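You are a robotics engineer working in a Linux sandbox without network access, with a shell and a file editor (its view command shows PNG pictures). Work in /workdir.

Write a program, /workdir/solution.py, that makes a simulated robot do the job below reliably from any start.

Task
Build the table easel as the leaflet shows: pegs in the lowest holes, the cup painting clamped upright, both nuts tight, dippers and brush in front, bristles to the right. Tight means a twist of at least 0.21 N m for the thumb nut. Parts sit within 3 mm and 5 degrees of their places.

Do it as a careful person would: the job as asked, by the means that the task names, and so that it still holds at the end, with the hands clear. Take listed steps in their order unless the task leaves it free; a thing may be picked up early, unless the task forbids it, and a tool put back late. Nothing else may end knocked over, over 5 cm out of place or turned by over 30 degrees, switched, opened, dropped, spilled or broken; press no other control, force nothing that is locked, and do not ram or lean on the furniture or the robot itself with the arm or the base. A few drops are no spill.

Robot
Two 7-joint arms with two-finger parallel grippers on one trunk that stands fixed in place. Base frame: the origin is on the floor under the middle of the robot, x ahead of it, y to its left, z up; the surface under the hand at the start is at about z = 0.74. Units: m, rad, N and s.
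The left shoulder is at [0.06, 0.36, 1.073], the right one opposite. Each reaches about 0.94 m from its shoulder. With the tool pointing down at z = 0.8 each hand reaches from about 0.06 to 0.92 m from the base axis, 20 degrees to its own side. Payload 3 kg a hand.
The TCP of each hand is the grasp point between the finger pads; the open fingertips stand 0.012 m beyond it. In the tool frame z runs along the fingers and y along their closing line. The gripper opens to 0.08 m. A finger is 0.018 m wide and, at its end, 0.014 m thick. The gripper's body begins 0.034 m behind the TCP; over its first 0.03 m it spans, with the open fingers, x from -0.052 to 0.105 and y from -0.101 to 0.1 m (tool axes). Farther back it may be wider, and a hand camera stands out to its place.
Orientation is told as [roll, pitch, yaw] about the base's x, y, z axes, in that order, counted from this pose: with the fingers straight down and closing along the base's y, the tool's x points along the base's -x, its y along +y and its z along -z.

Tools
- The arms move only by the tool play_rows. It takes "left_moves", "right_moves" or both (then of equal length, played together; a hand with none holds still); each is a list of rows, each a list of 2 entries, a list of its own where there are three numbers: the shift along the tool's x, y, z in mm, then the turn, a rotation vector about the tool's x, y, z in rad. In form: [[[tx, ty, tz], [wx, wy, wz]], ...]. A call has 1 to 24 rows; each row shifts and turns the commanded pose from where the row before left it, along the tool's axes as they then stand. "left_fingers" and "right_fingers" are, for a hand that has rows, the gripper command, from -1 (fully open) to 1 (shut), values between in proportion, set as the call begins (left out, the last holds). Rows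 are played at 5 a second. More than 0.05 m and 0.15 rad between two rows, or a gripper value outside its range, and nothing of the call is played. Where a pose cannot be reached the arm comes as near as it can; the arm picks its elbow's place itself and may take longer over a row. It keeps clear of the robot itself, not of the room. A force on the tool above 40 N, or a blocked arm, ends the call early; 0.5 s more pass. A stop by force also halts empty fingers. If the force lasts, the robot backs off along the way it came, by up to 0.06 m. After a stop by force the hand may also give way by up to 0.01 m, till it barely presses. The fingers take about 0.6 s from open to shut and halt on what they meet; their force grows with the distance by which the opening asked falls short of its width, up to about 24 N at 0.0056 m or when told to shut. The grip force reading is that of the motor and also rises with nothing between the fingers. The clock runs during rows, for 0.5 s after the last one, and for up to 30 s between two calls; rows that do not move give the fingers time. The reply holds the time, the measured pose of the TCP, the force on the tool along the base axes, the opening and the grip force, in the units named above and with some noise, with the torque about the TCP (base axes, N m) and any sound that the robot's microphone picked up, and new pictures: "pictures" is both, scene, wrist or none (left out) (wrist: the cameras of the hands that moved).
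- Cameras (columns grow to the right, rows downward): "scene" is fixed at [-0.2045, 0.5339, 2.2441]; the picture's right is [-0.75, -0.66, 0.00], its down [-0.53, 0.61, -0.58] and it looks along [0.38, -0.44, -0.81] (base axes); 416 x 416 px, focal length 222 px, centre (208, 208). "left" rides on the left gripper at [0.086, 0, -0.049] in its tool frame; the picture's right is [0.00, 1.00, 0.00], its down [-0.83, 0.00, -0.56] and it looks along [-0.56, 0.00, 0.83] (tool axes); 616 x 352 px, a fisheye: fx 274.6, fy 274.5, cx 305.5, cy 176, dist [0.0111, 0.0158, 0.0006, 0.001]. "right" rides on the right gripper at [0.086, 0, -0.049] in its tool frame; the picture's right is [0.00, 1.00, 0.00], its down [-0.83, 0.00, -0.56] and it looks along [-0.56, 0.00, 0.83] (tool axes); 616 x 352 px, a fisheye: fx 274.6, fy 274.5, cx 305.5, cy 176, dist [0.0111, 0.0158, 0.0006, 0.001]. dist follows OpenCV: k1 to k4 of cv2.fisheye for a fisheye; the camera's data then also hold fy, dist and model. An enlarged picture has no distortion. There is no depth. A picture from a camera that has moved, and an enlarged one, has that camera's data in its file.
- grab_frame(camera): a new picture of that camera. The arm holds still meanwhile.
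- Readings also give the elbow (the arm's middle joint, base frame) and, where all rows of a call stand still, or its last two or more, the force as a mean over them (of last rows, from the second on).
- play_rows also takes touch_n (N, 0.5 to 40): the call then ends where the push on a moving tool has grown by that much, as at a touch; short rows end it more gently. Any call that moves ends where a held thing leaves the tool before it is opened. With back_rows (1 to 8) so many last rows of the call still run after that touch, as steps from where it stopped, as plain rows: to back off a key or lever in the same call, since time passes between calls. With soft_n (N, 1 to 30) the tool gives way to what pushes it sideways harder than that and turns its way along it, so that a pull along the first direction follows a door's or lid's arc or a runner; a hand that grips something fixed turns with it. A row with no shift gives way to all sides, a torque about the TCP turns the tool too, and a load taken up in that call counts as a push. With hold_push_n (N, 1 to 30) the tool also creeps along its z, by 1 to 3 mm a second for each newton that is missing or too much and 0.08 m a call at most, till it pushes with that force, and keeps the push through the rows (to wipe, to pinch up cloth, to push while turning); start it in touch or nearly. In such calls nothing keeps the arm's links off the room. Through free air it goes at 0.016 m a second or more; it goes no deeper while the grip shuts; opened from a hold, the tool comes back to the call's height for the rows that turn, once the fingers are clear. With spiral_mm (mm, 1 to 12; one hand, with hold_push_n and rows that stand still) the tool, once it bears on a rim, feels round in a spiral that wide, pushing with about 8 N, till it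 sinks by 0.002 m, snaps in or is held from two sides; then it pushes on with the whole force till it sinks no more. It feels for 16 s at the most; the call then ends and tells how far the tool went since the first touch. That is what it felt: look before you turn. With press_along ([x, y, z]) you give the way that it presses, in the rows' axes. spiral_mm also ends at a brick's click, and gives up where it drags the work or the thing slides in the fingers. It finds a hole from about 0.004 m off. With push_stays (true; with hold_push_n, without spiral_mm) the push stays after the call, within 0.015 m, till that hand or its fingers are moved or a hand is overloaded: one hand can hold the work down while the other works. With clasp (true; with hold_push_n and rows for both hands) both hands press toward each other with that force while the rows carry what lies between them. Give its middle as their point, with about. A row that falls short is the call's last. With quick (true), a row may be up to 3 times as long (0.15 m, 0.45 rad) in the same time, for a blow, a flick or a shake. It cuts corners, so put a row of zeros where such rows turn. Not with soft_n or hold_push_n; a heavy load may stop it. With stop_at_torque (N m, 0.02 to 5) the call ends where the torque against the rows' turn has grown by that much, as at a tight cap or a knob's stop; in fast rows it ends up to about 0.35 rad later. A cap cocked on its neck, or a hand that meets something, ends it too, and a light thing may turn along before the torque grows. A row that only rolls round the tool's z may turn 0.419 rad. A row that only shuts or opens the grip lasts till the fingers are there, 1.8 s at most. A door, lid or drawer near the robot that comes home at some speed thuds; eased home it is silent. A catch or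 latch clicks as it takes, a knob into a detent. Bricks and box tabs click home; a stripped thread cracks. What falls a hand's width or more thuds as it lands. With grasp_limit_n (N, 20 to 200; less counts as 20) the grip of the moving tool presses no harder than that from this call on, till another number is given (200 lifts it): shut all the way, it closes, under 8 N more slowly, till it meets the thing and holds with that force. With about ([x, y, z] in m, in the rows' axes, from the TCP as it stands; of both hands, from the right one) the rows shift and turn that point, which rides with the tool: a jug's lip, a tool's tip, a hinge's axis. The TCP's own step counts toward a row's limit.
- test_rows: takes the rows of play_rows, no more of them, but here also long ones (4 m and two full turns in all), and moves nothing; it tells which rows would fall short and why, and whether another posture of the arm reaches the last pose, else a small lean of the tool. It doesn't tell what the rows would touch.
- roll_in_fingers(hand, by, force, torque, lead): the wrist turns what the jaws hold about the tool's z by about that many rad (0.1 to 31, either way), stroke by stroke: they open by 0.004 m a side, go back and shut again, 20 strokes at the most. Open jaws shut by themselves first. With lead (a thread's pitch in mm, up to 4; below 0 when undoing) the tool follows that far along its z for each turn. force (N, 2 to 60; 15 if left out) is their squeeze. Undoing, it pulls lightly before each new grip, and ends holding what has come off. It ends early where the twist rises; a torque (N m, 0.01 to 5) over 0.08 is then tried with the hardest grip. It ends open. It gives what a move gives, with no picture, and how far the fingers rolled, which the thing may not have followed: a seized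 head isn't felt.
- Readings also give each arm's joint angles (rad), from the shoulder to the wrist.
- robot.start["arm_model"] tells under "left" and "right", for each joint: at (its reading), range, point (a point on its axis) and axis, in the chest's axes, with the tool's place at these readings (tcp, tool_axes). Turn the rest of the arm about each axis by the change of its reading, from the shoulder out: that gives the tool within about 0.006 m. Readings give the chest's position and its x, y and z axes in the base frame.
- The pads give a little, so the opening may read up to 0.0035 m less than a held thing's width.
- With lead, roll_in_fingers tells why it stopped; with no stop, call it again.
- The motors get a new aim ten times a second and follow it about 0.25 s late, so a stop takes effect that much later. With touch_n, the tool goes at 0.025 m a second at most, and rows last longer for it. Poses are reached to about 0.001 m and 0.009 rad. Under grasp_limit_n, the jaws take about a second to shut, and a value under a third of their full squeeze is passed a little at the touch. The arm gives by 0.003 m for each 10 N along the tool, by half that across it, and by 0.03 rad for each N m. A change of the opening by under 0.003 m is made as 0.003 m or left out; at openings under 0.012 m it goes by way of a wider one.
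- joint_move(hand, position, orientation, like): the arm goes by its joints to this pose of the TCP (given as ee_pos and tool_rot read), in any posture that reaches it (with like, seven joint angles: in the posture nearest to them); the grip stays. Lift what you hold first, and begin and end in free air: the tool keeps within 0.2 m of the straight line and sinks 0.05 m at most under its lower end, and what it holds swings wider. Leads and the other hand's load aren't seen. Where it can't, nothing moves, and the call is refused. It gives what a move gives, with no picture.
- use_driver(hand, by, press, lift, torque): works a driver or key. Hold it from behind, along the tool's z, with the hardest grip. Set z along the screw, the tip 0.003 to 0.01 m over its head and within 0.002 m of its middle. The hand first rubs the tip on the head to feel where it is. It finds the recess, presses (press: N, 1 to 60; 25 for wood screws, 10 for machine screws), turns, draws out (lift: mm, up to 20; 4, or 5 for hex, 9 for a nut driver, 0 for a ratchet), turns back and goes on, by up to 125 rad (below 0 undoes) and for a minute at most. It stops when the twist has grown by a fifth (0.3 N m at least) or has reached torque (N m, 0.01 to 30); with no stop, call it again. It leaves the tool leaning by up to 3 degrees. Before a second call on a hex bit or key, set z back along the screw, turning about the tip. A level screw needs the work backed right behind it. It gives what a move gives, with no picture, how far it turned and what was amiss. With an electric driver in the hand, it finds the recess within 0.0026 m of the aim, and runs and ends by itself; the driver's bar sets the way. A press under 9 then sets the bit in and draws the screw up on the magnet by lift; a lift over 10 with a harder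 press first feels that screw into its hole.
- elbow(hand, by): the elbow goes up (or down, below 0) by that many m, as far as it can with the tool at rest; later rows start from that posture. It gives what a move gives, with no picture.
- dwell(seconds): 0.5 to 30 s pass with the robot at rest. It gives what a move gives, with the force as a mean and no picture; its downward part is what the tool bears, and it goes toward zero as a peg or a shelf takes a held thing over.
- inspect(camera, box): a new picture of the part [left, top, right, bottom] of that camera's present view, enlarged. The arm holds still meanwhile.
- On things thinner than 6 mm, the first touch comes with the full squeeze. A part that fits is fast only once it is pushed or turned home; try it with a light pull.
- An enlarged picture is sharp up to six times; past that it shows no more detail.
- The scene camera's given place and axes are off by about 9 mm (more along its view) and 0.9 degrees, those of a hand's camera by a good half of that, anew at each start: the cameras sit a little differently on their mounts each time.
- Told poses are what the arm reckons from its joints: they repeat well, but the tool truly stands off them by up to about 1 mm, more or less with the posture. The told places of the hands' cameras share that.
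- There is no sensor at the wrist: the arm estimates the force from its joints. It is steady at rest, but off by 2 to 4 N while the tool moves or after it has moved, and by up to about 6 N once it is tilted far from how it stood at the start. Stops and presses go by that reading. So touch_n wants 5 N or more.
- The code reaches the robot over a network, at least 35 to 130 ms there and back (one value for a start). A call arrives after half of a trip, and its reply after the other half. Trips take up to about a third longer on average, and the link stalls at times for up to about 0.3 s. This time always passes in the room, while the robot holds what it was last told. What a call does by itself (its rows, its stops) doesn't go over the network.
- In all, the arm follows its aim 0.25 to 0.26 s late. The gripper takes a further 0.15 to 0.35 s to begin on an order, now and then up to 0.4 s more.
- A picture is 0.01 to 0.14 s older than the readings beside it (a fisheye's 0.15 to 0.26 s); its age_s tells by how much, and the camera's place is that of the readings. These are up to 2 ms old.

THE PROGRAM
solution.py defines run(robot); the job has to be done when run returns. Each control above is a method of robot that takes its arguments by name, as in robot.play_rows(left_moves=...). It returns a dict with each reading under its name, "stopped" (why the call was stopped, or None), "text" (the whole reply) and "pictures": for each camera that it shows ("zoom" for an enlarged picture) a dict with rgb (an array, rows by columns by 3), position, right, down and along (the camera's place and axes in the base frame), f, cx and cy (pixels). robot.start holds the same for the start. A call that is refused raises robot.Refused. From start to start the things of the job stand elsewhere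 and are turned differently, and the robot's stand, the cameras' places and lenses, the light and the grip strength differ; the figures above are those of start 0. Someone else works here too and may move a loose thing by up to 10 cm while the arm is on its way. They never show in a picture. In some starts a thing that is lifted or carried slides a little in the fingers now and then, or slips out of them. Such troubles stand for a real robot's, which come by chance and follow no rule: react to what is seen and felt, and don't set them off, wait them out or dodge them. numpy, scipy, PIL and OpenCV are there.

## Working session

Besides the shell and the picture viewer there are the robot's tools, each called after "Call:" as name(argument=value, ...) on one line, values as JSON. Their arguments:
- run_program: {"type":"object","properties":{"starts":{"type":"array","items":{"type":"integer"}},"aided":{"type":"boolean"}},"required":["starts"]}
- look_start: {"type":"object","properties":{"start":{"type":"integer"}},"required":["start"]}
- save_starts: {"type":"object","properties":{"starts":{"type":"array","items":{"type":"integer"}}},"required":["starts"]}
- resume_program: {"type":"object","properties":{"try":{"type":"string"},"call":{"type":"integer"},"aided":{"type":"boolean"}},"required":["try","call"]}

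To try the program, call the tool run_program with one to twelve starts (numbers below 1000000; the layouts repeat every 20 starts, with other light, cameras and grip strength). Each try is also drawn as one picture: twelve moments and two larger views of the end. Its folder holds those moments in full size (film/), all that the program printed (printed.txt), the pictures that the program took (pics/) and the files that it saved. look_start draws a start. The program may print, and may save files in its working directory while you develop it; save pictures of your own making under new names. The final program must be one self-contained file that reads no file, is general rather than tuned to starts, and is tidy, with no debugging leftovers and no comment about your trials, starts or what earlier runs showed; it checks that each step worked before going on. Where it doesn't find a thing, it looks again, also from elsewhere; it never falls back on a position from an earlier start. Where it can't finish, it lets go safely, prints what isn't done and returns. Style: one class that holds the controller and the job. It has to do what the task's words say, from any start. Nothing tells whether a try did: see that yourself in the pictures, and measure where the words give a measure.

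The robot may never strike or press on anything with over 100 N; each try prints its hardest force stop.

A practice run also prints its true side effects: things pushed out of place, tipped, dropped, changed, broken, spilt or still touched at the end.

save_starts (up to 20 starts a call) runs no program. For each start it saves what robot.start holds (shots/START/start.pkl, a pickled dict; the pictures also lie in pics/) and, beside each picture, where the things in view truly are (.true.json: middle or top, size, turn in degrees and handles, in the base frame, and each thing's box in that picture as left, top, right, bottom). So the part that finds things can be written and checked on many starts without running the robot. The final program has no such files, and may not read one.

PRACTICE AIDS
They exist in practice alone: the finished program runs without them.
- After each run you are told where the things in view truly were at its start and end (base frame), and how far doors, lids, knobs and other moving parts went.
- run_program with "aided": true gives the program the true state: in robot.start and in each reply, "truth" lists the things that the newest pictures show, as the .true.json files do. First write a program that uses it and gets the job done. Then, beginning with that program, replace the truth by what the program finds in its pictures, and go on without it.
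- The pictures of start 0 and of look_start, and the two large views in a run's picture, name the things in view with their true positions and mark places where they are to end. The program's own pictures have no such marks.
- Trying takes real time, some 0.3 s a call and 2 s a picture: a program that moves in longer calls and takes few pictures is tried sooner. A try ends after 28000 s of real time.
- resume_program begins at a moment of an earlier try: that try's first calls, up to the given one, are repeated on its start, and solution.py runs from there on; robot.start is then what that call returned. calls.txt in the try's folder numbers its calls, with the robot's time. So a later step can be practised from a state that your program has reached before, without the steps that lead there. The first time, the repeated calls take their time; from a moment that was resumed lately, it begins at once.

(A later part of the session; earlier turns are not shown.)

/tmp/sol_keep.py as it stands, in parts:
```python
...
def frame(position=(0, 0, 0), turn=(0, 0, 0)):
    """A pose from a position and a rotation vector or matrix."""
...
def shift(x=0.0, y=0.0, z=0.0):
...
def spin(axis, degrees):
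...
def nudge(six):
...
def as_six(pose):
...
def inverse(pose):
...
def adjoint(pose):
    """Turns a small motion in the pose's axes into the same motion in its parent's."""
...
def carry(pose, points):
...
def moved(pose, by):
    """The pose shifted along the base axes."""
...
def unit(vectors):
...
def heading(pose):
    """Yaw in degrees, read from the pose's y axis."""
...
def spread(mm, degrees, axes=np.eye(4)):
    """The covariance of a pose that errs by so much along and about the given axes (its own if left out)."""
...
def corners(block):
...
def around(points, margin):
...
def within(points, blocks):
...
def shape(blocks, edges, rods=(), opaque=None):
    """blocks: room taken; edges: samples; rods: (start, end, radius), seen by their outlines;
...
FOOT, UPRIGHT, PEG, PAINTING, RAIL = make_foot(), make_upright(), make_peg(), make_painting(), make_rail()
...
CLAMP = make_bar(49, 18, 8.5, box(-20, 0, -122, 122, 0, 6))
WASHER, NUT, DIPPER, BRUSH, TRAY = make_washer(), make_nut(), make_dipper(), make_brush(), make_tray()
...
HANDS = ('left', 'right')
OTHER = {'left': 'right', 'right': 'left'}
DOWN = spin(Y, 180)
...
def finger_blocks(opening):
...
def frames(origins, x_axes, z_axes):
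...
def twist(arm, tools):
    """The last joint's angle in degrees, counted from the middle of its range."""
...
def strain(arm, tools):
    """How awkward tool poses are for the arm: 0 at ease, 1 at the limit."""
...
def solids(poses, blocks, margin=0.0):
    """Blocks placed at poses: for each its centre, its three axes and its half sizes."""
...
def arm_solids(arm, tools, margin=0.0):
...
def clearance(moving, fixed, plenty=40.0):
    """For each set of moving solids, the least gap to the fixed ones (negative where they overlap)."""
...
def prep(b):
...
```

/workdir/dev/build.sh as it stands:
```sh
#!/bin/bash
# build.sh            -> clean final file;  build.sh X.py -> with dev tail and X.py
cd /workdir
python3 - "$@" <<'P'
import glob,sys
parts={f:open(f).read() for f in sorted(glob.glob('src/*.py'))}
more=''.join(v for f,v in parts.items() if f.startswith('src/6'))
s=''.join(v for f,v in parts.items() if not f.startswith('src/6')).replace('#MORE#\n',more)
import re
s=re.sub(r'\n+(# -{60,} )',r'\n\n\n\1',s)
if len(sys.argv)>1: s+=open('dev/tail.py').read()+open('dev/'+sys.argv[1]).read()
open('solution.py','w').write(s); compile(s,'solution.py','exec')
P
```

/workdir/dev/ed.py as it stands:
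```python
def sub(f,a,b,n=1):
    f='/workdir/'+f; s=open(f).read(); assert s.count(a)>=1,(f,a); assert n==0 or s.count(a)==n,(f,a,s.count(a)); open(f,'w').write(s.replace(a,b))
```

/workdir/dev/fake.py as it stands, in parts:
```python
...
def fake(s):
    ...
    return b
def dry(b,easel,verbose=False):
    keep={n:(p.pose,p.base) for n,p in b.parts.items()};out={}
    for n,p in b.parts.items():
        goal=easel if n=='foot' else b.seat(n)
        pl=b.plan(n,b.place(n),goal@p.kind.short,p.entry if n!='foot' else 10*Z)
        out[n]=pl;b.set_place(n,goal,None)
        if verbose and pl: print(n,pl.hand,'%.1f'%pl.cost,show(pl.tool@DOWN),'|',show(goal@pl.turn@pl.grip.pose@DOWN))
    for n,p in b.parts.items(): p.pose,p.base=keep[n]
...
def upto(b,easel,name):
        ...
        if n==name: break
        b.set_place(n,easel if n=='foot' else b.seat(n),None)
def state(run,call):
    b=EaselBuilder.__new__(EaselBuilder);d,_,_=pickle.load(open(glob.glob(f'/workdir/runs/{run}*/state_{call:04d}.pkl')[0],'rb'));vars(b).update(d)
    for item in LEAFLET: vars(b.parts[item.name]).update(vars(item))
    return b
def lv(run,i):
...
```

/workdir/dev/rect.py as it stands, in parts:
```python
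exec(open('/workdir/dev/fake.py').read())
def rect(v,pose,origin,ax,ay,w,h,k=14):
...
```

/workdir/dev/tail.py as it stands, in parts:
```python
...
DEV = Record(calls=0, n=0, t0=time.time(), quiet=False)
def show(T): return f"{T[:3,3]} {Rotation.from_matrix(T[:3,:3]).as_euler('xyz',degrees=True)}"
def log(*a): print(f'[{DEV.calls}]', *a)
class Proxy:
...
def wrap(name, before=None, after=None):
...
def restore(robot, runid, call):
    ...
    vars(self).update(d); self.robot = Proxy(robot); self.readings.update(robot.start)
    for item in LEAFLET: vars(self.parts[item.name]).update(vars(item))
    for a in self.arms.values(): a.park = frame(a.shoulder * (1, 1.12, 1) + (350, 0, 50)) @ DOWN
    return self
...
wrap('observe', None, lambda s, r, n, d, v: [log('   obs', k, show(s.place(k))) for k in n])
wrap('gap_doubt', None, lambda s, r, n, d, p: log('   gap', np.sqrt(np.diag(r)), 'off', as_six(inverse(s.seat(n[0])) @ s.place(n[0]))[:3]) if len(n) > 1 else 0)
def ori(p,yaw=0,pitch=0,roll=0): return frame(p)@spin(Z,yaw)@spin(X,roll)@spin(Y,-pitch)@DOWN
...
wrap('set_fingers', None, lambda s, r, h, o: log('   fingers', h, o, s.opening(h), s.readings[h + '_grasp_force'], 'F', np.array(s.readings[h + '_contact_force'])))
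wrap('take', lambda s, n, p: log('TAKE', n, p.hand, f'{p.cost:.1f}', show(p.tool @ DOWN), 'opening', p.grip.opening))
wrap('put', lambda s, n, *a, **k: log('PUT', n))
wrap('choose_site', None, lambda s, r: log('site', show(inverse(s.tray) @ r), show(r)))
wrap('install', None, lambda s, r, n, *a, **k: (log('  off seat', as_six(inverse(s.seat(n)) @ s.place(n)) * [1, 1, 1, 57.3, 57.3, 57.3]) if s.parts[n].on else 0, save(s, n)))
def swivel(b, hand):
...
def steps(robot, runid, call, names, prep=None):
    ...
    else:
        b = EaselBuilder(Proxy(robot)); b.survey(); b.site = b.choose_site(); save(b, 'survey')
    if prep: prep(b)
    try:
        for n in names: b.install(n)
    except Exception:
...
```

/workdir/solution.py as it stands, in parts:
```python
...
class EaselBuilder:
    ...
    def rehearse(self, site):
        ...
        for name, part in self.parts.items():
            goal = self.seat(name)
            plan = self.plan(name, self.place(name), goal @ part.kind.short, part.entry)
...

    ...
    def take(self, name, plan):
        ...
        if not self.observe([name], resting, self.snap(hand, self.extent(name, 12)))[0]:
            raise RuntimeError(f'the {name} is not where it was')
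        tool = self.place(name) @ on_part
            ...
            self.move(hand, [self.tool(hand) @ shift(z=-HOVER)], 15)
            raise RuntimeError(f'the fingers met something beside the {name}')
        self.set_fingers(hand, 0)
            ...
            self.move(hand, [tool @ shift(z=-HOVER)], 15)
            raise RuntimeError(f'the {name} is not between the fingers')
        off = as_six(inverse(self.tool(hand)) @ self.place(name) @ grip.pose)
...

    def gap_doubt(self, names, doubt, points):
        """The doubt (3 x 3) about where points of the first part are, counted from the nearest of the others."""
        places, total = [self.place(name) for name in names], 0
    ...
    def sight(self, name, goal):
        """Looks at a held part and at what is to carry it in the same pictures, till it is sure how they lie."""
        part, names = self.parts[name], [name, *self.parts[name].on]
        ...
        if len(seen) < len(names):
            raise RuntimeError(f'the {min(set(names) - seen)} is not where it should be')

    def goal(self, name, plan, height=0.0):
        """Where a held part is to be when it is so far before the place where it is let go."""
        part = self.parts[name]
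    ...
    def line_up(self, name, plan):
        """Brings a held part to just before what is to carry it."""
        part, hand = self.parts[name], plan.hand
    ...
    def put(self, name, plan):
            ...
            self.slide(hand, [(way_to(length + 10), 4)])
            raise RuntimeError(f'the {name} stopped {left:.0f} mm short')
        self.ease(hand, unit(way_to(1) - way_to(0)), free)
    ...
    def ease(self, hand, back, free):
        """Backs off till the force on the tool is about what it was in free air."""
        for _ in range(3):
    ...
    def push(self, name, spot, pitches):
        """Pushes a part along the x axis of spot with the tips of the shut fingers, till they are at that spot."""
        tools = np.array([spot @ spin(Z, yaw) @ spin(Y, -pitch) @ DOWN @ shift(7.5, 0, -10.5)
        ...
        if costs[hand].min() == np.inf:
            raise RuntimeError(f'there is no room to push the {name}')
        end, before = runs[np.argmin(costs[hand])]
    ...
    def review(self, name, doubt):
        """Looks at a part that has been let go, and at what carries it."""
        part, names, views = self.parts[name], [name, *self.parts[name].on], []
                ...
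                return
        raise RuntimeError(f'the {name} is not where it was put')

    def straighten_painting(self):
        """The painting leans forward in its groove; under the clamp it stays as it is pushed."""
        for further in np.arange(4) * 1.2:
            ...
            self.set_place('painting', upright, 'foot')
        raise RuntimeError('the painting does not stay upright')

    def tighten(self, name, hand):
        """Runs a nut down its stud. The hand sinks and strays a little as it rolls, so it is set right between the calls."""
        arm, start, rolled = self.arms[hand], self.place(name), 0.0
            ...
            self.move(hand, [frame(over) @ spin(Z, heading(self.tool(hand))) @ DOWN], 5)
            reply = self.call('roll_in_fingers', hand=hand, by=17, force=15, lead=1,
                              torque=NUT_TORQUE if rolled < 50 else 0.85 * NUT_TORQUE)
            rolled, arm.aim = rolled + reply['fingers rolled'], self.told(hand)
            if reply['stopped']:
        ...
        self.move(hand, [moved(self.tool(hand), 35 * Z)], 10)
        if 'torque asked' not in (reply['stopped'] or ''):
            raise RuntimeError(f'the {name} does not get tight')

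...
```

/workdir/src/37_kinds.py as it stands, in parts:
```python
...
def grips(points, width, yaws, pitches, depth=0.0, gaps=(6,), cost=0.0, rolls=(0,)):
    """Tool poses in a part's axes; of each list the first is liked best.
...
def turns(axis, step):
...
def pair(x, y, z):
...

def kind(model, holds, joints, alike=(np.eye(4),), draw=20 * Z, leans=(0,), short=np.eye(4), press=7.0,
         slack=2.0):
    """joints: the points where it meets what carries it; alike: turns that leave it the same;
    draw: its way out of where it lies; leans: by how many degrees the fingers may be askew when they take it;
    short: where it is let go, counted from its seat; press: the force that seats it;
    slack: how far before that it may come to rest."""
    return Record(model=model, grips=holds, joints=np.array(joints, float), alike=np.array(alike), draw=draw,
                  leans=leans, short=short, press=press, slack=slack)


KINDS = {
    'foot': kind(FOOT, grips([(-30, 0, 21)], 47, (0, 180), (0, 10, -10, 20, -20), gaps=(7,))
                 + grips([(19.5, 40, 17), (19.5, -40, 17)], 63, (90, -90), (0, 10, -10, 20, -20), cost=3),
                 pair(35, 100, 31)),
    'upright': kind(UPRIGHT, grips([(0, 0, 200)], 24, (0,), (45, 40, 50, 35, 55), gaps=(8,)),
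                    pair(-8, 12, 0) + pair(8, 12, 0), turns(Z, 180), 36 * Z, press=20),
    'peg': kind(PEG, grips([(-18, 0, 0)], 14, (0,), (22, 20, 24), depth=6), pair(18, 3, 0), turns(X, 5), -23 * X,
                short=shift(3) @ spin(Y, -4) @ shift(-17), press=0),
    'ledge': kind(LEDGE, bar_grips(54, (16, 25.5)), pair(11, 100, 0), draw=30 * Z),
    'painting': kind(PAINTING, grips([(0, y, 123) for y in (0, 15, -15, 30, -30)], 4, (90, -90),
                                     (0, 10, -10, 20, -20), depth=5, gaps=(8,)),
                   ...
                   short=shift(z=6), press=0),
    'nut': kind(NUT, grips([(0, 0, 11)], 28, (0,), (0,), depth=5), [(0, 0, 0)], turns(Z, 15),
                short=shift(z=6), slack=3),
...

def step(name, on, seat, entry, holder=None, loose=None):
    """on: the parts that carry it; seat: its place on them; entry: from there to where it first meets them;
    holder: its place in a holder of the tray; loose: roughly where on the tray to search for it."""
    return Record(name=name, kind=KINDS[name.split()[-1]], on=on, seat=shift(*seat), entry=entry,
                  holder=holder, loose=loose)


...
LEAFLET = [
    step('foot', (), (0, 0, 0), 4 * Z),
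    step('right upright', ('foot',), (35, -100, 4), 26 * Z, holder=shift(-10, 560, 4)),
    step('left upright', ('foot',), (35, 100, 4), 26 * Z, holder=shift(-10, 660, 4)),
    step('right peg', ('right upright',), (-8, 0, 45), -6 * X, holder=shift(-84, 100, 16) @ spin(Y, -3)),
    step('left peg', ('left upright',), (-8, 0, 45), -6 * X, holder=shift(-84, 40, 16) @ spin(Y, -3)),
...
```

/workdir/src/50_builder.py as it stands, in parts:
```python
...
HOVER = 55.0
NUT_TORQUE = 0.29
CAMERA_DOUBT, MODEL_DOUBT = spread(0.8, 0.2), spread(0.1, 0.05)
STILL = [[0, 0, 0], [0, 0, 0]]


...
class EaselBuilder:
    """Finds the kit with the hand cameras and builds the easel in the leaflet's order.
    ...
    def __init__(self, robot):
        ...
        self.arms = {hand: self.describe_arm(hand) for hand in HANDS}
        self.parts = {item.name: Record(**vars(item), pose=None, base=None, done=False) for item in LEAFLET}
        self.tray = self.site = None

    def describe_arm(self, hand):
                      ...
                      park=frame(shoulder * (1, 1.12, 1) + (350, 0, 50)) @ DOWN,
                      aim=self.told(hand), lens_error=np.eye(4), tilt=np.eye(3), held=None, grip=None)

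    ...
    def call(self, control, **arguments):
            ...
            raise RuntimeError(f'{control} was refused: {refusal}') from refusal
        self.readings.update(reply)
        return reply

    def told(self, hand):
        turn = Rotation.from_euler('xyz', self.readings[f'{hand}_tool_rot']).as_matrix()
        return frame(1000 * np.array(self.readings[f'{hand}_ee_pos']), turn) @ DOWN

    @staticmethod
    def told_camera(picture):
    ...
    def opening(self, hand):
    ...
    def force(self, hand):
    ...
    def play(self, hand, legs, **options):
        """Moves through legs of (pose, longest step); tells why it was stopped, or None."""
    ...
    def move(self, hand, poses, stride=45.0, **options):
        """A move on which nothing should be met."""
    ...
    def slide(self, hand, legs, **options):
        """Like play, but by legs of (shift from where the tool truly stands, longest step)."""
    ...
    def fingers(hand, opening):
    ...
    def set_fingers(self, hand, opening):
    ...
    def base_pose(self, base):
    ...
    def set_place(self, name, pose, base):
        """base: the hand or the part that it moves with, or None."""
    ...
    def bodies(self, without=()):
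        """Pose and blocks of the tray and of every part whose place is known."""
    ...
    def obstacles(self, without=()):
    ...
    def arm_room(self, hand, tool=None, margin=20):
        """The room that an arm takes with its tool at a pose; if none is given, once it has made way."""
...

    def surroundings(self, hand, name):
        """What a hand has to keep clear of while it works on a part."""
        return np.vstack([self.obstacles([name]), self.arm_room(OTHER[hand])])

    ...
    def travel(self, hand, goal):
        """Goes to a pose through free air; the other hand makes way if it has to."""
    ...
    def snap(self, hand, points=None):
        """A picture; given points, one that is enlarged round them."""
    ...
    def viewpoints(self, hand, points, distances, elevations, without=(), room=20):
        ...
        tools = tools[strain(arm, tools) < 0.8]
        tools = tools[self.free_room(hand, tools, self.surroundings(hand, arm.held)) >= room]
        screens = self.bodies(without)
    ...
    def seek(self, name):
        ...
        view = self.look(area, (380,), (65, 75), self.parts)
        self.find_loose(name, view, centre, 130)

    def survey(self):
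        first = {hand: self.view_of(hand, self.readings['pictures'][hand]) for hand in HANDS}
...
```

```bash
cd /workdir; cp -r src /tmp/src_old; cat > src/60_plan.py <<'E'

    # ------------------------------------------------------------ choosing a grip

    def effort(self, hand, runs, opening, fixed):
        """The cost of each run of tool poses: infinite where it is out of reach or has no room."""
        arm, length = self.arms[hand], runs.shape[1]
        worst = strain(arm, runs.reshape(-1, 4, 4)).reshape(-1, length).max(1)
        cost, reached = np.full(len(runs), np.inf), worst <= 1
        if reached.any():
            tools = runs[reached].reshape(-1, 4, 4)
            room = np.minimum(clearance(arm_solids(arm, tools), fixed, 14),
                              5 * clearance(solids(tools, finger_blocks(opening)), fixed, 3)).reshape(-1, length).min(1)
            cost[reached] = np.where(room > 2, 6 * worst[reached] ** 2 + (14 - room) ** 2 / 12, np.inf)
        return cost + np.abs(twist(arm, runs[:, 0]) + arm.middle) / 200

    def taking(self, hand, name, grip, fixed):
        """The cost of taking a part with a grip, the tool's pose for it, and the like turn of the part that it holds."""
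        sort = self.parts[name].kind
        askew = np.array([shift(z=grip.depth) @ spin(X, lean) @ shift(z=-grip.depth) for lean in sort.leans])
        tools = ((self.place(name) @ sort.alike @ grip.pose)[:, None] @ askew).reshape(-1, 4, 4)
        runs = np.stack([tools, tools @ shift(z=-25), tools @ shift(z=-HOVER), moved(tools, self.way_out(name))], 1)
        cost = self.effort(hand, runs, grip.opening, fixed) + np.tile(np.abs(sort.leans) / 2, len(sort.alike))
        return cost.min(), tools[np.argmin(cost)], sort.alike[np.argmin(cost) // len(askew)]

    def giving(self, hand, name, grip, target, fixed):
        """The cost of setting a part at a target with a grip, and which of its like turns is best for that."""
        alike, goal = self.parts[name].kind.alike, self.seat(target) @ target.short
        tools, away = goal @ alike @ grip.pose, goal[:3, :3] @ (target.entry + 25 * unit(target.entry))
        runs = np.stack([moved(tools, share * away) for share in (0, 0.25, 0.5, 1)], 1)
        cost = self.effort(hand, runs, grip.opening, fixed)
        return cost.min(), alike[np.argmin(cost)]

    def way_out(self, name):
        """The shift that frees a part from its seat or its holder, or lifts it."""
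        part, place = self.parts[name], self.place(name)
        if part.base in self.parts:
            return place[:3, :3] @ (part.short[:3, 3] + part.entry + 10 * unit(part.entry))
        if part.holder is not None and np.linalg.norm((place - self.tray @ part.holder)[:3, 3]) < 8:
            return place[:3, :3] @ part.kind.draw
        return 30 * Z

    def plan(self, name, target, without=()):
        """The best hand and grip to take a part from where it is to a target, or None."""
        fixed = {hand: self.surroundings(hand, [name, *without]) for hand in HANDS}
        best = Record(cost=np.inf)
        for hand, grip in itertools.product(HANDS, sorted(self.parts[name].kind.grips, key=lambda grip: grip.cost)):
            if grip.cost < best.cost:
                cost, tool, like = self.taking(hand, name, grip, fixed[hand])
                if grip.cost + cost < best.cost:
                    more, turn = self.giving(hand, name, grip, target, fixed[hand])
                    if grip.cost + cost + more < best.cost:
                        best = Record(cost=grip.cost + cost + more, name=name, target=target, hand=hand, grip=grip,
                                      tool=tool, like=like, turn=turn)
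        return best if best.cost < np.inf else None

    def seat(self, target):
        """Where a part belongs, from where the parts that are to carry it now are."""
        if len(target.on) < 2:
            return self.base_pose(target.on[0] if target.on else None) @ target.seat
        feet, tops = (np.array([carry(self.place(post), height * Z) for post in target.on]) for height in (0, 215))
        up = unit(tops.mean(0) - feet.mean(0))
        return frames([feet.mean(0)], [unit(np.cross(tops[1] - tops[0], up))], [up])[0] @ target.seat

    @contextlib.contextmanager
    def supposing(self):
        """Places that are set within it are forgotten afterwards."""
        kept = [(part, part.pose, part.base) for part in self.parts.values()]
        yield
        for part, part.pose, part.base in kept:
            pass

    def rehearse(self, site):
        """The cost of the whole job with the foot at a site."""
        self.parts['foot'].seat, total = site, 0.0
        with self.supposing():
            for name, part in self.parts.items():
                plan = self.plan(name, part)
                total += plan.cost if plan else 100 if part.loose is None else 40
                self.set_place(name, self.seat(part), None)
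        return total

    def room_at(self, name, places):
        """How far a part would be from the holders and the other parts at each of the places on the mat."""
        others = [*self.bodies([name])[:-1], (self.tray, TRAY.blocks[1:])]
        return clearance(solids(np.array(places), self.parts[name].kind.model.blocks),
                         np.vstack([solids(*body)[0] for body in others]), 25)

    def choose_site(self):
        """Chooses the free place on the mat where the arms can build the easel most easily."""
        sites = [self.tray @ shift(-215, y) @ spin(Z, yaw) for y in range(270, 390, 20) for yaw in (0, 15, 30)]
        costs = [self.rehearse(site) + (25 - gap) / 3 if gap > 5 else np.inf
                 for site, gap in zip(sites, self.room_at('foot', sites))]
        if min(costs) == np.inf:
            raise RuntimeError('there is no room to build the easel')
        self.parts['foot'].seat = sites[np.argmin(costs)]

    def free_spots(self, name):
        """Targets on the mat where a part can be set aside, the nearest first."""
        sort, foot = self.parts[name].kind, self.parts['foot']
        yaws = range(0, 360 // len(sort.alike), 30)
        spots = [self.tray @ shift(x, y) @ spin(Z, yaw) @ sort.rests[0]
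                 for x, y, yaw in itertools.product(range(-260, -20, 40), range(-110, 720, 40), yaws)]
        spots = [spot for spot in spots if within(carry(inverse(self.tray) @ spot, corners(sort.model.bounds)),
                                                  TRAY.blocks[0] + [[-10, -10, 0], [10, 10, 300]]).all()]
        with self.supposing():
            if foot.stage != 'done':
                self.set_place('foot', foot.seat, None)
            room = self.room_at(name, spots)
        spots = [spot for spot, gap in zip(spots, np.minimum(room, self.room_at(name, spots))) if gap > 24]
        spots.sort(key=lambda spot: np.linalg.norm((spot - self.place(name))[:3, 3]))
        return [target((), spot, 4 * Z) for spot in spots]

    def detour(self, name):
        """A plan to set the part, or one that is in its way, down elsewhere so that it can be put in its seat from there."""
        part = self.parts[name]
        in_the_way = [other for other, neighbour in self.parts.items()
                      if other != name and neighbour.stage == 'loose' and self.plan(name, part, [other])]
        for other in [*in_the_way, name]:
            spots = self.free_spots(other)
            for spot in spots[::len(spots) // 60 + 1]:
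                with self.supposing():
                    self.set_place(other, spot.seat, None)
                    helps = self.plan(name, part)
                plan = helps and self.plan(other, spot)
                if plan:
                    return plan
        raise RuntimeError(f'no hand can bring the {name} to its seat')
E
cat > src/62_handle.py <<'E'

    # ------------------------------------------------------------ taking and setting down

    def take(self, plan):
        name, hand, grip = plan.name, plan.hand, plan.grip
        part, way_out = self.parts[name], self.way_out(name)
        self.set_place(name, self.place(name) @ plan.like, part.base)
        on_part = inverse(self.place(name)) @ plan.tool
        self.travel(hand, plan.tool @ shift(z=-HOVER))
        resting = spread((2.5, 2.5, 0.7), (1, 1, 1.5), frame(turn=self.place(name)[:3, :3].T))
        part.stage = 'lost'
        if not self.observe([name], resting, self.snap(hand, self.extent(name, 12)))[0]:
            raise RuntimeError(f'the {name} is not where it was')
        tool = self.place(name) @ on_part
        self.move(hand, [tool @ shift(z=-30)], 15, **self.fingers(hand, grip.opening))
        if self.play(hand, [(tool, 4), (tool, 4)], touch_n=7):
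            self.move(hand, [self.tool(hand) @ shift(z=-HOVER)], 15)
            raise RuntimeError(f'the fingers met something beside the {name}')
        self.set_fingers(hand, 0)
        if not -4.5 < self.opening(hand) - grip.width < 5:
            self.set_fingers(hand, grip.opening)
            self.move(hand, [tool @ shift(z=-HOVER)], 15)
            raise RuntimeError(f'the {name} is not between the fingers')
        off = as_six(inverse(self.tool(hand)) @ self.place(name) @ grip.pose)
        self.arms[hand].held, part.plan, part.stage = name, plan, 'held'
        part.base, part.pose = hand, nudge(off * (1, 0, 1, 0, 1, 0)) @ inverse(grip.pose)
        self.move(hand, [moved(tool, way_out)], 4)

    def check_grip(self, hand):
        """Raises if the part that a hand should hold is gone."""
        name = self.arms[hand].held
        if self.opening(hand) < 0.6 * self.parts[name].plan.grip.width - 1:
            self.let_go(name, self.place(name), None, 'lost')
            raise RuntimeError(f'the {name} slipped out of the fingers')

    def let_go(self, name, place, base, stage):
        part = self.parts[name]
        self.arms[part.plan.hand].held, part.stage = None, stage
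        self.set_place(name, place, base)

    def gap_doubt(self, names, doubt, points):
        """The doubt (3 x 3) about where points of the first part are, counted from the nearest of the others."""
        places, total = [self.place(name) for name in names], 0
        for point in points:
            link = np.zeros((3, len(names), 6))
            others = sorted(range(1, len(names)), key=lambda i: np.linalg.norm(places[i][:3, 3] - point))
            for i, sign in zip([0, *others], (1, -1)):
                link[:, i] = sign * adjoint(moved(places[i], -point))[:3]
            total = total + link.reshape(3, -1) @ doubt @ link.reshape(3, -1).T
        return total / len(points)

    def sight(self, plan, goal):
        """Looks at a held part and at what is to carry it in the same pictures, till it is sure how they lie."""
        name, on = plan.name, plan.target.on
        part, names = self.parts[name], [name, *on]
        doubt = block_diag(spread((2, 0.7, 2), (0.2, 2, 0.4), inverse(part.pose)),
                           *(spread((1.5, 1.5, 0.5), (0.1, 0.1, 0.5) if other == 'foot' else (0.6, 0.6, 0.15)) for other in on))
        joints, way = carry(self.place(name), part.kind.joints), unit(goal[:3, :3] @ part.entry)
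        points, views, seen = np.vstack([joints, carry(goal, part.kind.joints)]), [], set()
        if self.sees(plan.hand, points):
            seen, doubt = self.observe(names, doubt, self.snap(plan.hand, around(points, 30)))
        for _ in range(4):
            gap = self.gap_doubt(names, doubt, joints)
            if len(seen) == len(names) and np.trace(gap) - 0.8 * way @ gap @ way < (0.5 + 0.15 * len(views)) ** 2:
                return
            views.append(self.look(points, (170, 240, 320, 400), (15, 30, 45, 60), names, 45, gap, views))
            more, doubt = self.observe(names, doubt, views[-1])
            seen |= more
        if len(seen) < len(names):
            raise RuntimeError(f'the {min(set(names) - seen)} is not where it should be')

    def goal(self, plan, height=0.0):
        """Where a held part is to be when it is so far before the place where it is let go."""
        return self.seat(plan.target) @ plan.target.short @ frame(height * unit(plan.target.entry)) @ plan.turn

    def way_to(self, plan, height):
        return carry(self.goal(plan, height) - self.place(plan.name), self.parts[plan.name].kind.joints.mean(0))

    def height(self, plan):
        way = self.way_to(plan, 0)
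        return way @ (way - self.way_to(plan, 1))

    def line_up(self, plan):
        """Brings a held part to just before what is to carry it."""
        part, hand, length = self.parts[plan.name], plan.hand, np.linalg.norm(plan.target.entry)
        self.travel(hand, self.goal(plan, length + 25) @ inverse(part.pose))
        self.move(hand, [self.goal(plan, length + 10) @ inverse(part.pose)], 5)
        if plan.target.on:
            self.sight(plan, self.goal(plan, length))
        self.move(hand, [self.goal(plan, length + 8) @ inverse(part.pose)], 3)

    def enter(self, plan):
        """Feels the way in; where the part meets a rim, it tries again a little to the side. Tells whether it got in."""
        name, hand, target = plan.name, plan.hand, plan.target
        length, held = np.linalg.norm(target.entry), self.parts[name].pose
        inside = max(length - 5, 0) if target.press else 0
        across = self.goal(plan)[:3, :3] @ np.array([np.roll(unit(target.entry), k) for k in (1, 2)]).T
        for aside in PECKS:
            self.set_place(name, moved(self.tool(hand) @ held, across @ aside), hand)
            self.slide(hand, [(self.way_to(plan, length + 4), 2)] * 2)
            if not self.slide(hand, [(self.way_to(plan, inside), 1)], touch_n=6) or self.height(plan) < target.slack:
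                return True
        self.parts[name].pose = held
        return False

    def put(self, plan):
        name, hand, target = plan.name, plan.hand, plan.target
        length, way_to = np.linalg.norm(target.entry), functools.partial(self.way_to, plan)
        self.line_up(plan)
        free = self.force(hand)
        if self.enter(plan) and target.press and self.height(plan) > -1:
            near = min(self.height(plan), 3)
            self.slide(hand, [(way_to(near), 4.5), (way_to(-2 - 0.3 * target.press), 1)], touch_n=target.press)
        left = self.height(plan)
        if left > target.slack:
            self.slide(hand, [(way_to(length + 10), 4)])
            raise RuntimeError(f'the {name} stopped {left:.0f} mm short')
        self.ease(hand, unit(way_to(1) - way_to(0)), free)
        clear = way_to(length + 25)
        self.let_go(name, self.place(name) @ inverse(plan.turn), 'foot' if target.on else None,
                    'set' if target is self.parts[name] else 'loose')
        self.set_fingers(hand, plan.grip.opening)
        self.slide(hand, [(clear, 10)])
        self.arms[hand].aim = self.told(hand)

    def ease(self, hand, back, free):
        """Backs off till the force on the tool is about what it was in free air."""
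        for _ in range(3):
            push = (self.force(hand) - free) @ back
            if push < 4:
                return
            self.slide(hand, [(0.3 * push * back, 2)] * 2)

    def push(self, name, spot, pitches):
        """Pushes a part along the x axis of spot with the tips of the shut fingers, till they are at that spot."""
        tools = np.array([spot @ spin(Z, yaw) @ spin(Y, -pitch) @ DOWN @ shift(7.5, 0, -10.5)
                          for yaw in (0, 10, -10) for pitch in pitches])
        runs = np.stack([moved(tools, -back * spot[:3, 0]) for back in (0, 20)], 1)
        costs = {hand: self.effort(hand, runs, 0, self.surroundings(hand, [name])) + np.arange(len(tools)) / 3
                 + np.linalg.norm((self.tool(hand) - spot)[:3, 3]) / 60 for hand in HANDS}
        hand = min(HANDS, key=lambda hand: costs[hand].min())
        if costs[hand].min() == np.inf:
            raise RuntimeError(f'there is no room to push the {name}')
        end, before = runs[np.argmin(costs[hand])]
        self.travel(hand, before @ shift(z=-45))
        self.set_fingers(hand, 0)
        self.move(hand, [before], 10)
        self.slide(hand, [((end - self.tool(hand))[:3, 3], 1.5)] * 2, touch_n=12)
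        self.move(hand, [before, before @ shift(z=-45)], 10)

    def review(self, name, doubt):
        """Looks at a part that has been let go, and at what carries it."""
        part, names, views = self.parts[name], [name, *self.parts[name].on], []
        edges = part.kind.model.edges
        points = carry(self.place(name), edges[::len(edges) // 30, 0])
        doubt = block_diag(doubt, *[spread(1, (0.4, 0.8, 0.2))] * len(part.on))
        for _ in range(3):
            views.append(self.look(points, (260, 340), (15, 30, 45), [name], 35, self.gap_doubt(names, doubt, points), views))
            if name in self.observe(names, doubt, views[-1])[0]:
                return
        part.stage = 'lost'
        raise RuntimeError(f'the {name} is not where it was put')
E
cat > src/64_steps.py <<'E'

    # ------------------------------------------------------------ the steps of the leaflet

    def straighten_painting(self):
        """The painting leans forward in its groove; under the clamp it stays as it is pushed."""
        for further in np.arange(4) * 1.2:
            self.review('painting', spread((1, 1, 0.7), (0.3, 2.5, 0.3)))
            lean = np.degrees(as_six(inverse(self.place('foot')) @ self.place('painting'))[4])
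            if lean > -2:
                return
            upright = self.place('painting') @ spin(Y, -1.2 - lean)
            self.push('painting', upright @ shift(further - 2, 0, 95), (42, 46, 38, 50))
            self.set_place('painting', upright, 'foot')
        raise RuntimeError('the painting does not stay upright')

    def tighten(self, name):
        """Runs a nut down its stud. The hand sinks and strays a little as it rolls, so it is set right between the calls."""
        part = self.parts[name]
        grip = part.kind.grips[0]
        choices = {hand: self.giving(hand, name, grip, part, self.surroundings(hand, [name])) for hand in HANDS}
        hand = min(HANDS, key=lambda hand: choices[hand][0])
        self.travel(hand, self.seat(part) @ part.short @ choices[hand][1] @ grip.pose @ shift(z=-35))
        if not self.observe([name], spread((1.5, 1.5, 0.3), 0.5), self.snap(hand, self.extent(name, 12)))[0]:
            self.review(name, spread((2, 2, 3), 1))
        axis = self.place(name)[:3, 3] * (1, 1, 0) + self.seat(part)[2, 3] * Z
        while True:
            over = axis + (25 - min(part.rolled / (2 * np.pi), 6)) * Z
            self.move(hand, [frame(over) @ spin(Z, heading(self.tool(hand))) @ DOWN], 5, **self.fingers(hand, grip.opening))
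            reply = self.call('roll_in_fingers', hand=hand, by=17, force=15, lead=1,
                              torque=NUT_TORQUE if part.rolled < 50 else 0.85 * NUT_TORQUE)
            part.rolled, self.arms[hand].aim = part.rolled + reply['fingers rolled'], self.told(hand)
            if reply['stopped'] or part.rolled > 70:
                break
        self.move(hand, [moved(self.tool(hand), 35 * Z)], 10)
        if 'torque asked' not in (reply['stopped'] or ''):
            raise RuntimeError(f'the {name} does not get tight')

    def finish(self, name):
        """Does what is left to do once a part has been let go at its seat, and checks that it sits there."""
        part = self.parts[name]
        if part.kind.model is PEG:
            self.push(name, self.seat(part) @ shift(PEG.bounds[0, 0] + 0.5), (35, 30, 40))
        if part.kind.model is NUT:
            self.tighten(name)
        if part.on:
            self.set_place(name, self.seat(part), 'foot')
        if part.kind.model is CLAMP:
            self.straighten_painting()
        self.review(name, spread(2, (1, 2, 1)) if part.on else spread((2, 2, 0.5), (0.1, 0.1, 1)))
        off = np.linalg.norm(carry(self.place(name) - self.seat(part), part.kind.joints.mean(0)))
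        if part.on and off > 3:
            raise RuntimeError(f'the {name} sits {off:.0f} mm off')
        part.stage = 'done'

    def install(self, name):
        """Takes a part on from whatever stage it has reached."""
        part = self.parts[name]
        while part.stage != 'done':
            held = [self.parts[arm.held] for arm in self.arms.values() if arm.held]
            lost = [other for other in self.parts if self.parts[other].stage == 'lost']
            if held:
                self.put(held[0].plan)
            elif lost:
                self.seek(lost[0])
            elif part.stage == 'loose':
                self.take(self.plan(name, part) or self.detour(name))
            else:
                self.finish(name)

    def persist(self, step, *arguments):
        for tries_left in reversed(range(TRIES)):
            try:
                return step(*arguments)
            except RuntimeError as trouble:
                if not tries_left:
                    raise
                print(f'Trying again: {trouble}.')

    def withdraw(self):
        """Sets down what is still held and takes the hands away from the work."""
        for hand, arm in self.arms.items():
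            self.travel(hand, arm.park)

    def run(self):
        try:
            self.persist(self.survey)
            self.choose_site()
            for name in self.parts:
                self.persist(self.install, name)
            self.persist(self.straighten_painting)
            print('The easel is built.')
        except RuntimeError as trouble:
            undone = [name for name, part in self.parts.items() if part.stage != 'done']
            print(f'Giving up: {trouble}. Not done: {", ".join(undone) or "the painting upright"}.')
        with contextlib.suppress(RuntimeError):
            self.persist(self.withdraw)
E
python3 - <<'E'
exec(open('/workdir/dev/ed.py').read())
sub('src/60_plan.py','''        for part, part.pose, part.base in kept:
            pass
''','''        for part, pose, base in kept:
            part.pose, part.base = pose, base
''')
sub('src/37_kinds.py','''def kind(model, holds, joints, alike=(np.eye(4),), draw=20 * Z, leans=(0,), short=np.eye(4), press=7.0,
         slack=2.0):
    """joints: the points where it meets what carries it; alike: turns that leave it the same;
    draw: its way out of where it lies; leans: by how many degrees the fingers may be askew when they take it;
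    short: where it is let go, counted from its seat; press: the force that seats it;
    slack: how far before that it may come to rest."""
    return Record(model=model, grips=holds, joints=np.array(joints, float), alike=np.array(alike), draw=draw,
                  leans=leans, short=short, press=press, slack=slack)
''','''def kind(model, holds, joints, alike=(np.eye(4),), rests=(np.eye(4),), draw=20 * Z, leans=(0,), **seating):
    """joints: the points where it meets what carries it; alike: turns that leave it the same;
    rests: how it can lie on a level; draw: its way out of its holder;
    leans: by how many degrees the fingers may be askew when they take it; seating: see target."""
    return Record(model=model, grips=holds, joints=np.array(joints, float), alike=np.array(alike), rests=rests,
                  draw=draw, leans=leans, seating=seating)
''')
sub('src/37_kinds.py',"turns(Z, 180), 36 * Z, press=20)","turns(Z, 180), draw=36 * Z, press=20)")
sub('src/37_kinds.py',"grips([(-18, 0, 0)], 14, (0,), (22, 20, 24), depth=6), pair(18, 3, 0), turns(X, 5), -23 * X,","grips([(-18, 0, 0), (-15.5, 0, 0)], 14, (0,), (22, 20, 24), depth=6), pair(18, 3, 0), turns(X, 5), draw=-23 * X,")
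sub('src/37_kinds.py',", pair(11, 100, 0), draw=30 * Z)",", pair(11, 100, 0))")
sub('src/37_kinds.py',"grips([(0, 0, 11)], 28, (0,), (0,), depth=5), [(0, 0, 0)], turns(Z, 15),","grips([(0, 0, 11)], 28, (0,), (0,), depth=5) + grips([(0, 0, 11)], 28, (0,), (15, 25, 35), depth=7, cost=2),\n                [(0, 0, 0)], turns(Z, 15),")
sub('src/37_kinds.py','''def step(name, on, seat, entry, holder=None, loose=None):
    """on: the parts that carry it; seat: its place on them; entry: from there to where it first meets them;
    holder: its place in a holder of the tray; loose: roughly where on the tray to search for it."""
    return Record(name=name, kind=KINDS[name.split()[-1]], on=on, seat=shift(*seat), entry=entry,
                  holder=holder, loose=loose)
''','''def target(on, seat, entry, short=np.eye(4), press=7.0, slack=2.0):
    """on: the parts that are to carry a thing; seat: its place on them; short: where it is let go, counted from there;
    entry: from that to where it first meets them; press: the force that seats it; slack: how far short it may stop."""
    return Record(on=on, seat=seat, entry=entry, short=short, press=press, slack=slack)


def step(name, on, seat, entry, holder=None, loose=None):
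    """holder: the part's place in a holder of the tray; loose: roughly where on the tray to search for it."""
    sort = KINDS[name.split()[-1]]
    return Record(name=name, kind=sort, holder=holder, loose=loose, **vars(target(on, shift(*seat), entry, **sort.seating)))
''')
f='src/50_builder.py'
sub(f,"pose=None, base=None, done=False) for item in LEAFLET}","pose=None, base=None, stage='loose', plan=None, rolled=0.0)\n                      for item in LEAFLET}")
sub(f,"self.tray = self.site = None","self.tray = None")
sub(f,"held=None, grip=None)","held=None)")
sub(f,"NUT_TORQUE = 0.29\n","NUT_TORQUE = 0.29\nTRIES = 6\nPECKS = [(0, 0), (1.3, 0), (-1.3, 0), (0, 1.3), (0, -1.3)]\n")
sub(f,'''        self.readings.update(reply)
        return reply
''','''        self.readings.update(reply)
        for hand, arm in self.arms.items():
            if reply['stopped']:
                arm.aim = self.told(hand)
            if arm.held:
                self.check_grip(hand)
        return reply
''') if 0 else None
sub(f,'''        self.readings.update(reply)
        return reply
''','''        self.readings.update(reply)
        for hand, arm in self.arms.items():
            if arm.held:
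                self.check_grip(hand)
        return reply
''')
sub('src/62_handle.py','''            self.let_go(name, self.place(name), None, 'lost')
''','''            self.let_go(name, self.place(name), None, 'lost')
            self.arms[hand].aim = self.told(hand)
''')
sub(f,'''    def surroundings(self, hand, name):
        """What a hand has to keep clear of while it works on a part."""
        return np.vstack([self.obstacles([name]), self.arm_room(OTHER[hand])])''','''    def surroundings(self, hand, names):
        """What a hand has to keep clear of while it works on these parts."""
        return np.vstack([self.obstacles(names), self.arm_room(OTHER[hand])])''')
sub(f,"self.surroundings(hand, arm.held)","self.surroundings(hand, [arm.held])")
sub(f,'''        self.find_loose(name, view, centre, 130)
''','''        self.find_loose(name, view, centre, 130)
        self.parts[name].stage = 'loose'
''')
f='dev/tail.py'
sub(f,"self.seat","self.seat",0) if 0 else None
sub(f,"s.seat(n[0])","s.seat(s.parts[n[0]])")
sub(f,"wrap('take', lambda s, n, p: log('TAKE', n, p.hand,","wrap('take', lambda s, p: log('TAKE', p.name, p.hand,")
sub(f,"wrap('put', lambda s, n, *a, **k: log('PUT', n))","wrap('put', lambda s, p: log('PUT', p.name))")
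sub(f,"log('site', show(inverse(s.tray) @ r), show(r)))","(log('site', show(inverse(s.tray) @ s.parts['foot'].seat), show(s.parts['foot'].seat)), save(s, 'survey')))")
sub(f,"inverse(s.seat(n))","inverse(s.seat(s.parts[n]))")
sub(f,"b.site = b.choose_site(); save(b, 'survey')","b.choose_site()")
sub(f,"for n in names: b.install(n)","for n in names: b.persist(b.install, n)")
sub(f,"    for item in LEAFLET: vars(self.parts[item.name]).update(vars(item))\n","""    site = self.parts['foot'].seat
    for item in LEAFLET: vars(self.parts[item.name]).update(vars(item))
    self.parts['foot'].seat = site
""")
open(f,'a').write('''
_print = print
def print(*a, **k):
    if a and isinstance(a[0], str) and a[0].startswith(('Trying again', 'Giving up')):
        _print(f'[{DEV.calls}] !!!', *a)
        import sys
        fr = sys._getframe(1)
        if 'self' in fr.f_locals: save(fr.f_locals['self'], 'trouble')
    else: _print(*a, **k)
def whole(robot): EaselBuilder(Proxy(robot)).run()
def onward(robot, runid, call, prep=None):
    b = restore(robot, runid, call); b.survey = b.choose_site = lambda: None
    if prep: prep(b)
    global save
    _save = save
    def save(self, tag):
        k = {n: vars(self).pop(n) for n in ('survey', 'choose_site')}; _save(self, tag); vars(self).update(k)
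    b.run()
''')
f='dev/fake.py'
s=open(f).read()
a=s.index('def dry');b=s.index('NAMES=')
s=s[:a]+'''def dry(b,easel,verbose=False):
    out={};b.parts['foot'].seat=easel
    with b.supposing():
        for n,p in b.parts.items():
            out[n]=pl=b.plan(n,p);b.set_place(n,b.seat(p),None)
    return out
'''+s[b:]
s=s.replace("b.set_place(n,easel if n=='foot' else b.seat(n),None)","b.set_place(n,easel if n=='foot' else b.seat(p),None);p.stage='done'")
s=s.replace("    for item in LEAFLET: vars(b.parts[item.name]).update(vars(item))\n","    site=b.parts['foot'].seat\n    for item in LEAFLET: vars(b.parts[item.name]).update(vars(item))\n    b.parts['foot'].seat=site\n")
open(f,'w').write(s)
E
cat > /tmp/t1.py <<'E'
import sys
exec(open('/workdir/dev/fake.py').read())
for s in eval(sys.argv[1]):
    b=fake(s);t=time.time();b.choose_site();site=b.parts['foot'].seat;t=time.time()-t
    out=dry(b,site)
    print(s,show(inverse(b.tray)@site),'t%.0f'%t,' '.join(f"{p.hand[0]}{p.cost:.0f}" if p else 'NONE' for p in out.values()),flush=True)
E
(python3 /tmp/t1.py 'range(10)' > /tmp/o1 &  sleep 3; python3 /tmp/t1.py 'range(10,20)' > /tmp/o2; wait); cat /tmp/o1 /tmp/o2
```

```text
0 [-215.  290.    0.] [ 0.  0. 30.] t15 l0 l10 l2 r10 r8 l6 r16 l3 l2 r4 r10 r2 r4 r2 r0 l10
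1 [-215.  330.    0.] [0. 0. 0.] t18 r1 l5 l1 r9 r8 l9 r10 l3 l7 r0 r5 r0 r5 r2 r0 r13
2 [-215.  310.    0.] [ 0.  0. 15.] t12 r4 l8 l2 r11 r8 r22 r13 l7 l6 r0 r1 r0 r2 r2 r0 r14
3 [-215.  330.    0.] [0. 0. 0.] t19 r1 l5 l1 r9 r8 l6 r15 l3 l3 r0 r6 r0 r5 r0 r0 r12
4 [-215.  290.    0.] [ 0.  0. 30.] t20 l0 l10 l2 r10 r8 l6 r10 l3 l2 r2 r2 r2 r2 r2 r2 l12
5 [-215.  290.    0.] [ 0.  0. 30.] t16 l1 l10 l2 r13 r8 l6 r16 l3 l3 r4 r8 r2 r4 r1 r0 l10
6 [-215.  330.    0.] [0. 0. 0.] t17 r2 l6 l1 r9 r8 l6 r9 l2 l4 r0 r3 r0 r3 r0 r0 r13
7 [-215.  310.    0.] [ 0.  0. 15.] t16 r0 l8 l1 r10 r8 l7 r14 l3 l3 r1 r4 r1 r3 r0 r0 r13
8 [-215.  290.    0.] [ 0.  0. 30.] t10 l1 l10 l2 r10 r8 l6 r13 l3 l2 r2 r2 r2 r2 r1 r0 r13
9 [-215.  290.    0.] [ 0.  0. 30.] t10 l1 l10 l2 r10 r12 l6 r15 l3 l2 r4 r10 r2 r5 r1 r0 l10
10 [-215.  290.    0.] [ 0.  0. 30.] t8 r0 l10 l2 r11 r8 l6 r8 l3 l6 r1 r2 r1 r2 r2 r0 l11
11 [-215.  290.    0.] [ 0.  0. 30.] t16 r5 l10 l2 r10 r8 l16 r13 l3 l2 r2 r2 r2 r2 r1 r0 r13
12 [-215.  290.    0.] [ 0.  0. 30.] t15 l1 l9 l2 r10 r8 l8 r12 l2 l5 r3 r9 r2 r4 r2 r0 l10
13 [-215.  310.    0.] [ 0.  0. 15.] t13 l6 l8 l1 r9 r8 NONE r12 l3 l2 r0 r4 r0 r2 r2 r0 r13
14 [-215.  290.    0.] [ 0.  0. 30.] t11 l1 l10 l2 r10 r8 l6 r20 l1 l9 r5 r9 r2 r3 r0 r0 l11
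15 [-215.  290.    0.] [ 0.  0. 30.] t13 l1 l10 l2 r10 r8 l6 r10 l1 l3 r2 r3 r2 r2 r2 r0 l11
16 [-215.  370.    0.] [0. 0. 0.] t27 r0 l5 l1 r10 r9 l8 r6 l4 l7 r0 r2 r0 r2 r2 r2 r14
17 [-215.  330.    0.] [0. 0. 0.] t17 l0 l6 l1 r9 r8 l7 r14 l3 l4 r0 r4 r0 r4 r0 r0 r13
18 [-215.  290.    0.] [ 0.  0. 30.] t14 r0 l10 l2 r11 r8 l6 r7 l1 l2 r1 r2 r0 r2 r2 r0 l10
19 [-215.  290.    0.] [ 0.  0. 30.] t7 r1 l10 l2 r10 r8 l6 r11 l3 l5 r2 r3 r2 r2 r2 r0 l13
```

```bash
cd /workdir; cat > /tmp/t2.py <<'E'
exec(open('/workdir/dev/fake.py').read())
b=fake(13);site=b.tray@shift(-215,310)@spin(Z,15);b.parts['foot'].seat=site;upto(b,site,'ledge')
t=time.time();p=b.detour('ledge');print(time.time()-t,p.name,p.hand,p.cost,show(inverse(b.tray)@b.place(p.name)),'->',show(inverse(b.tray)@p.target.seat),len(b.free_spots('ledge')))
E
python3 /tmp/t2.py; cat > dev/x.py <<'E'
def run(robot): whole(robot)
E
dev/build.sh x.py
```

```text
6.218252658843994 ledge left 6.639139085168506 [-240.38  592.9     0.  ] [0. 0. 0.] -> [-260.  610.    0.] [0. 0. 0.] 4
```

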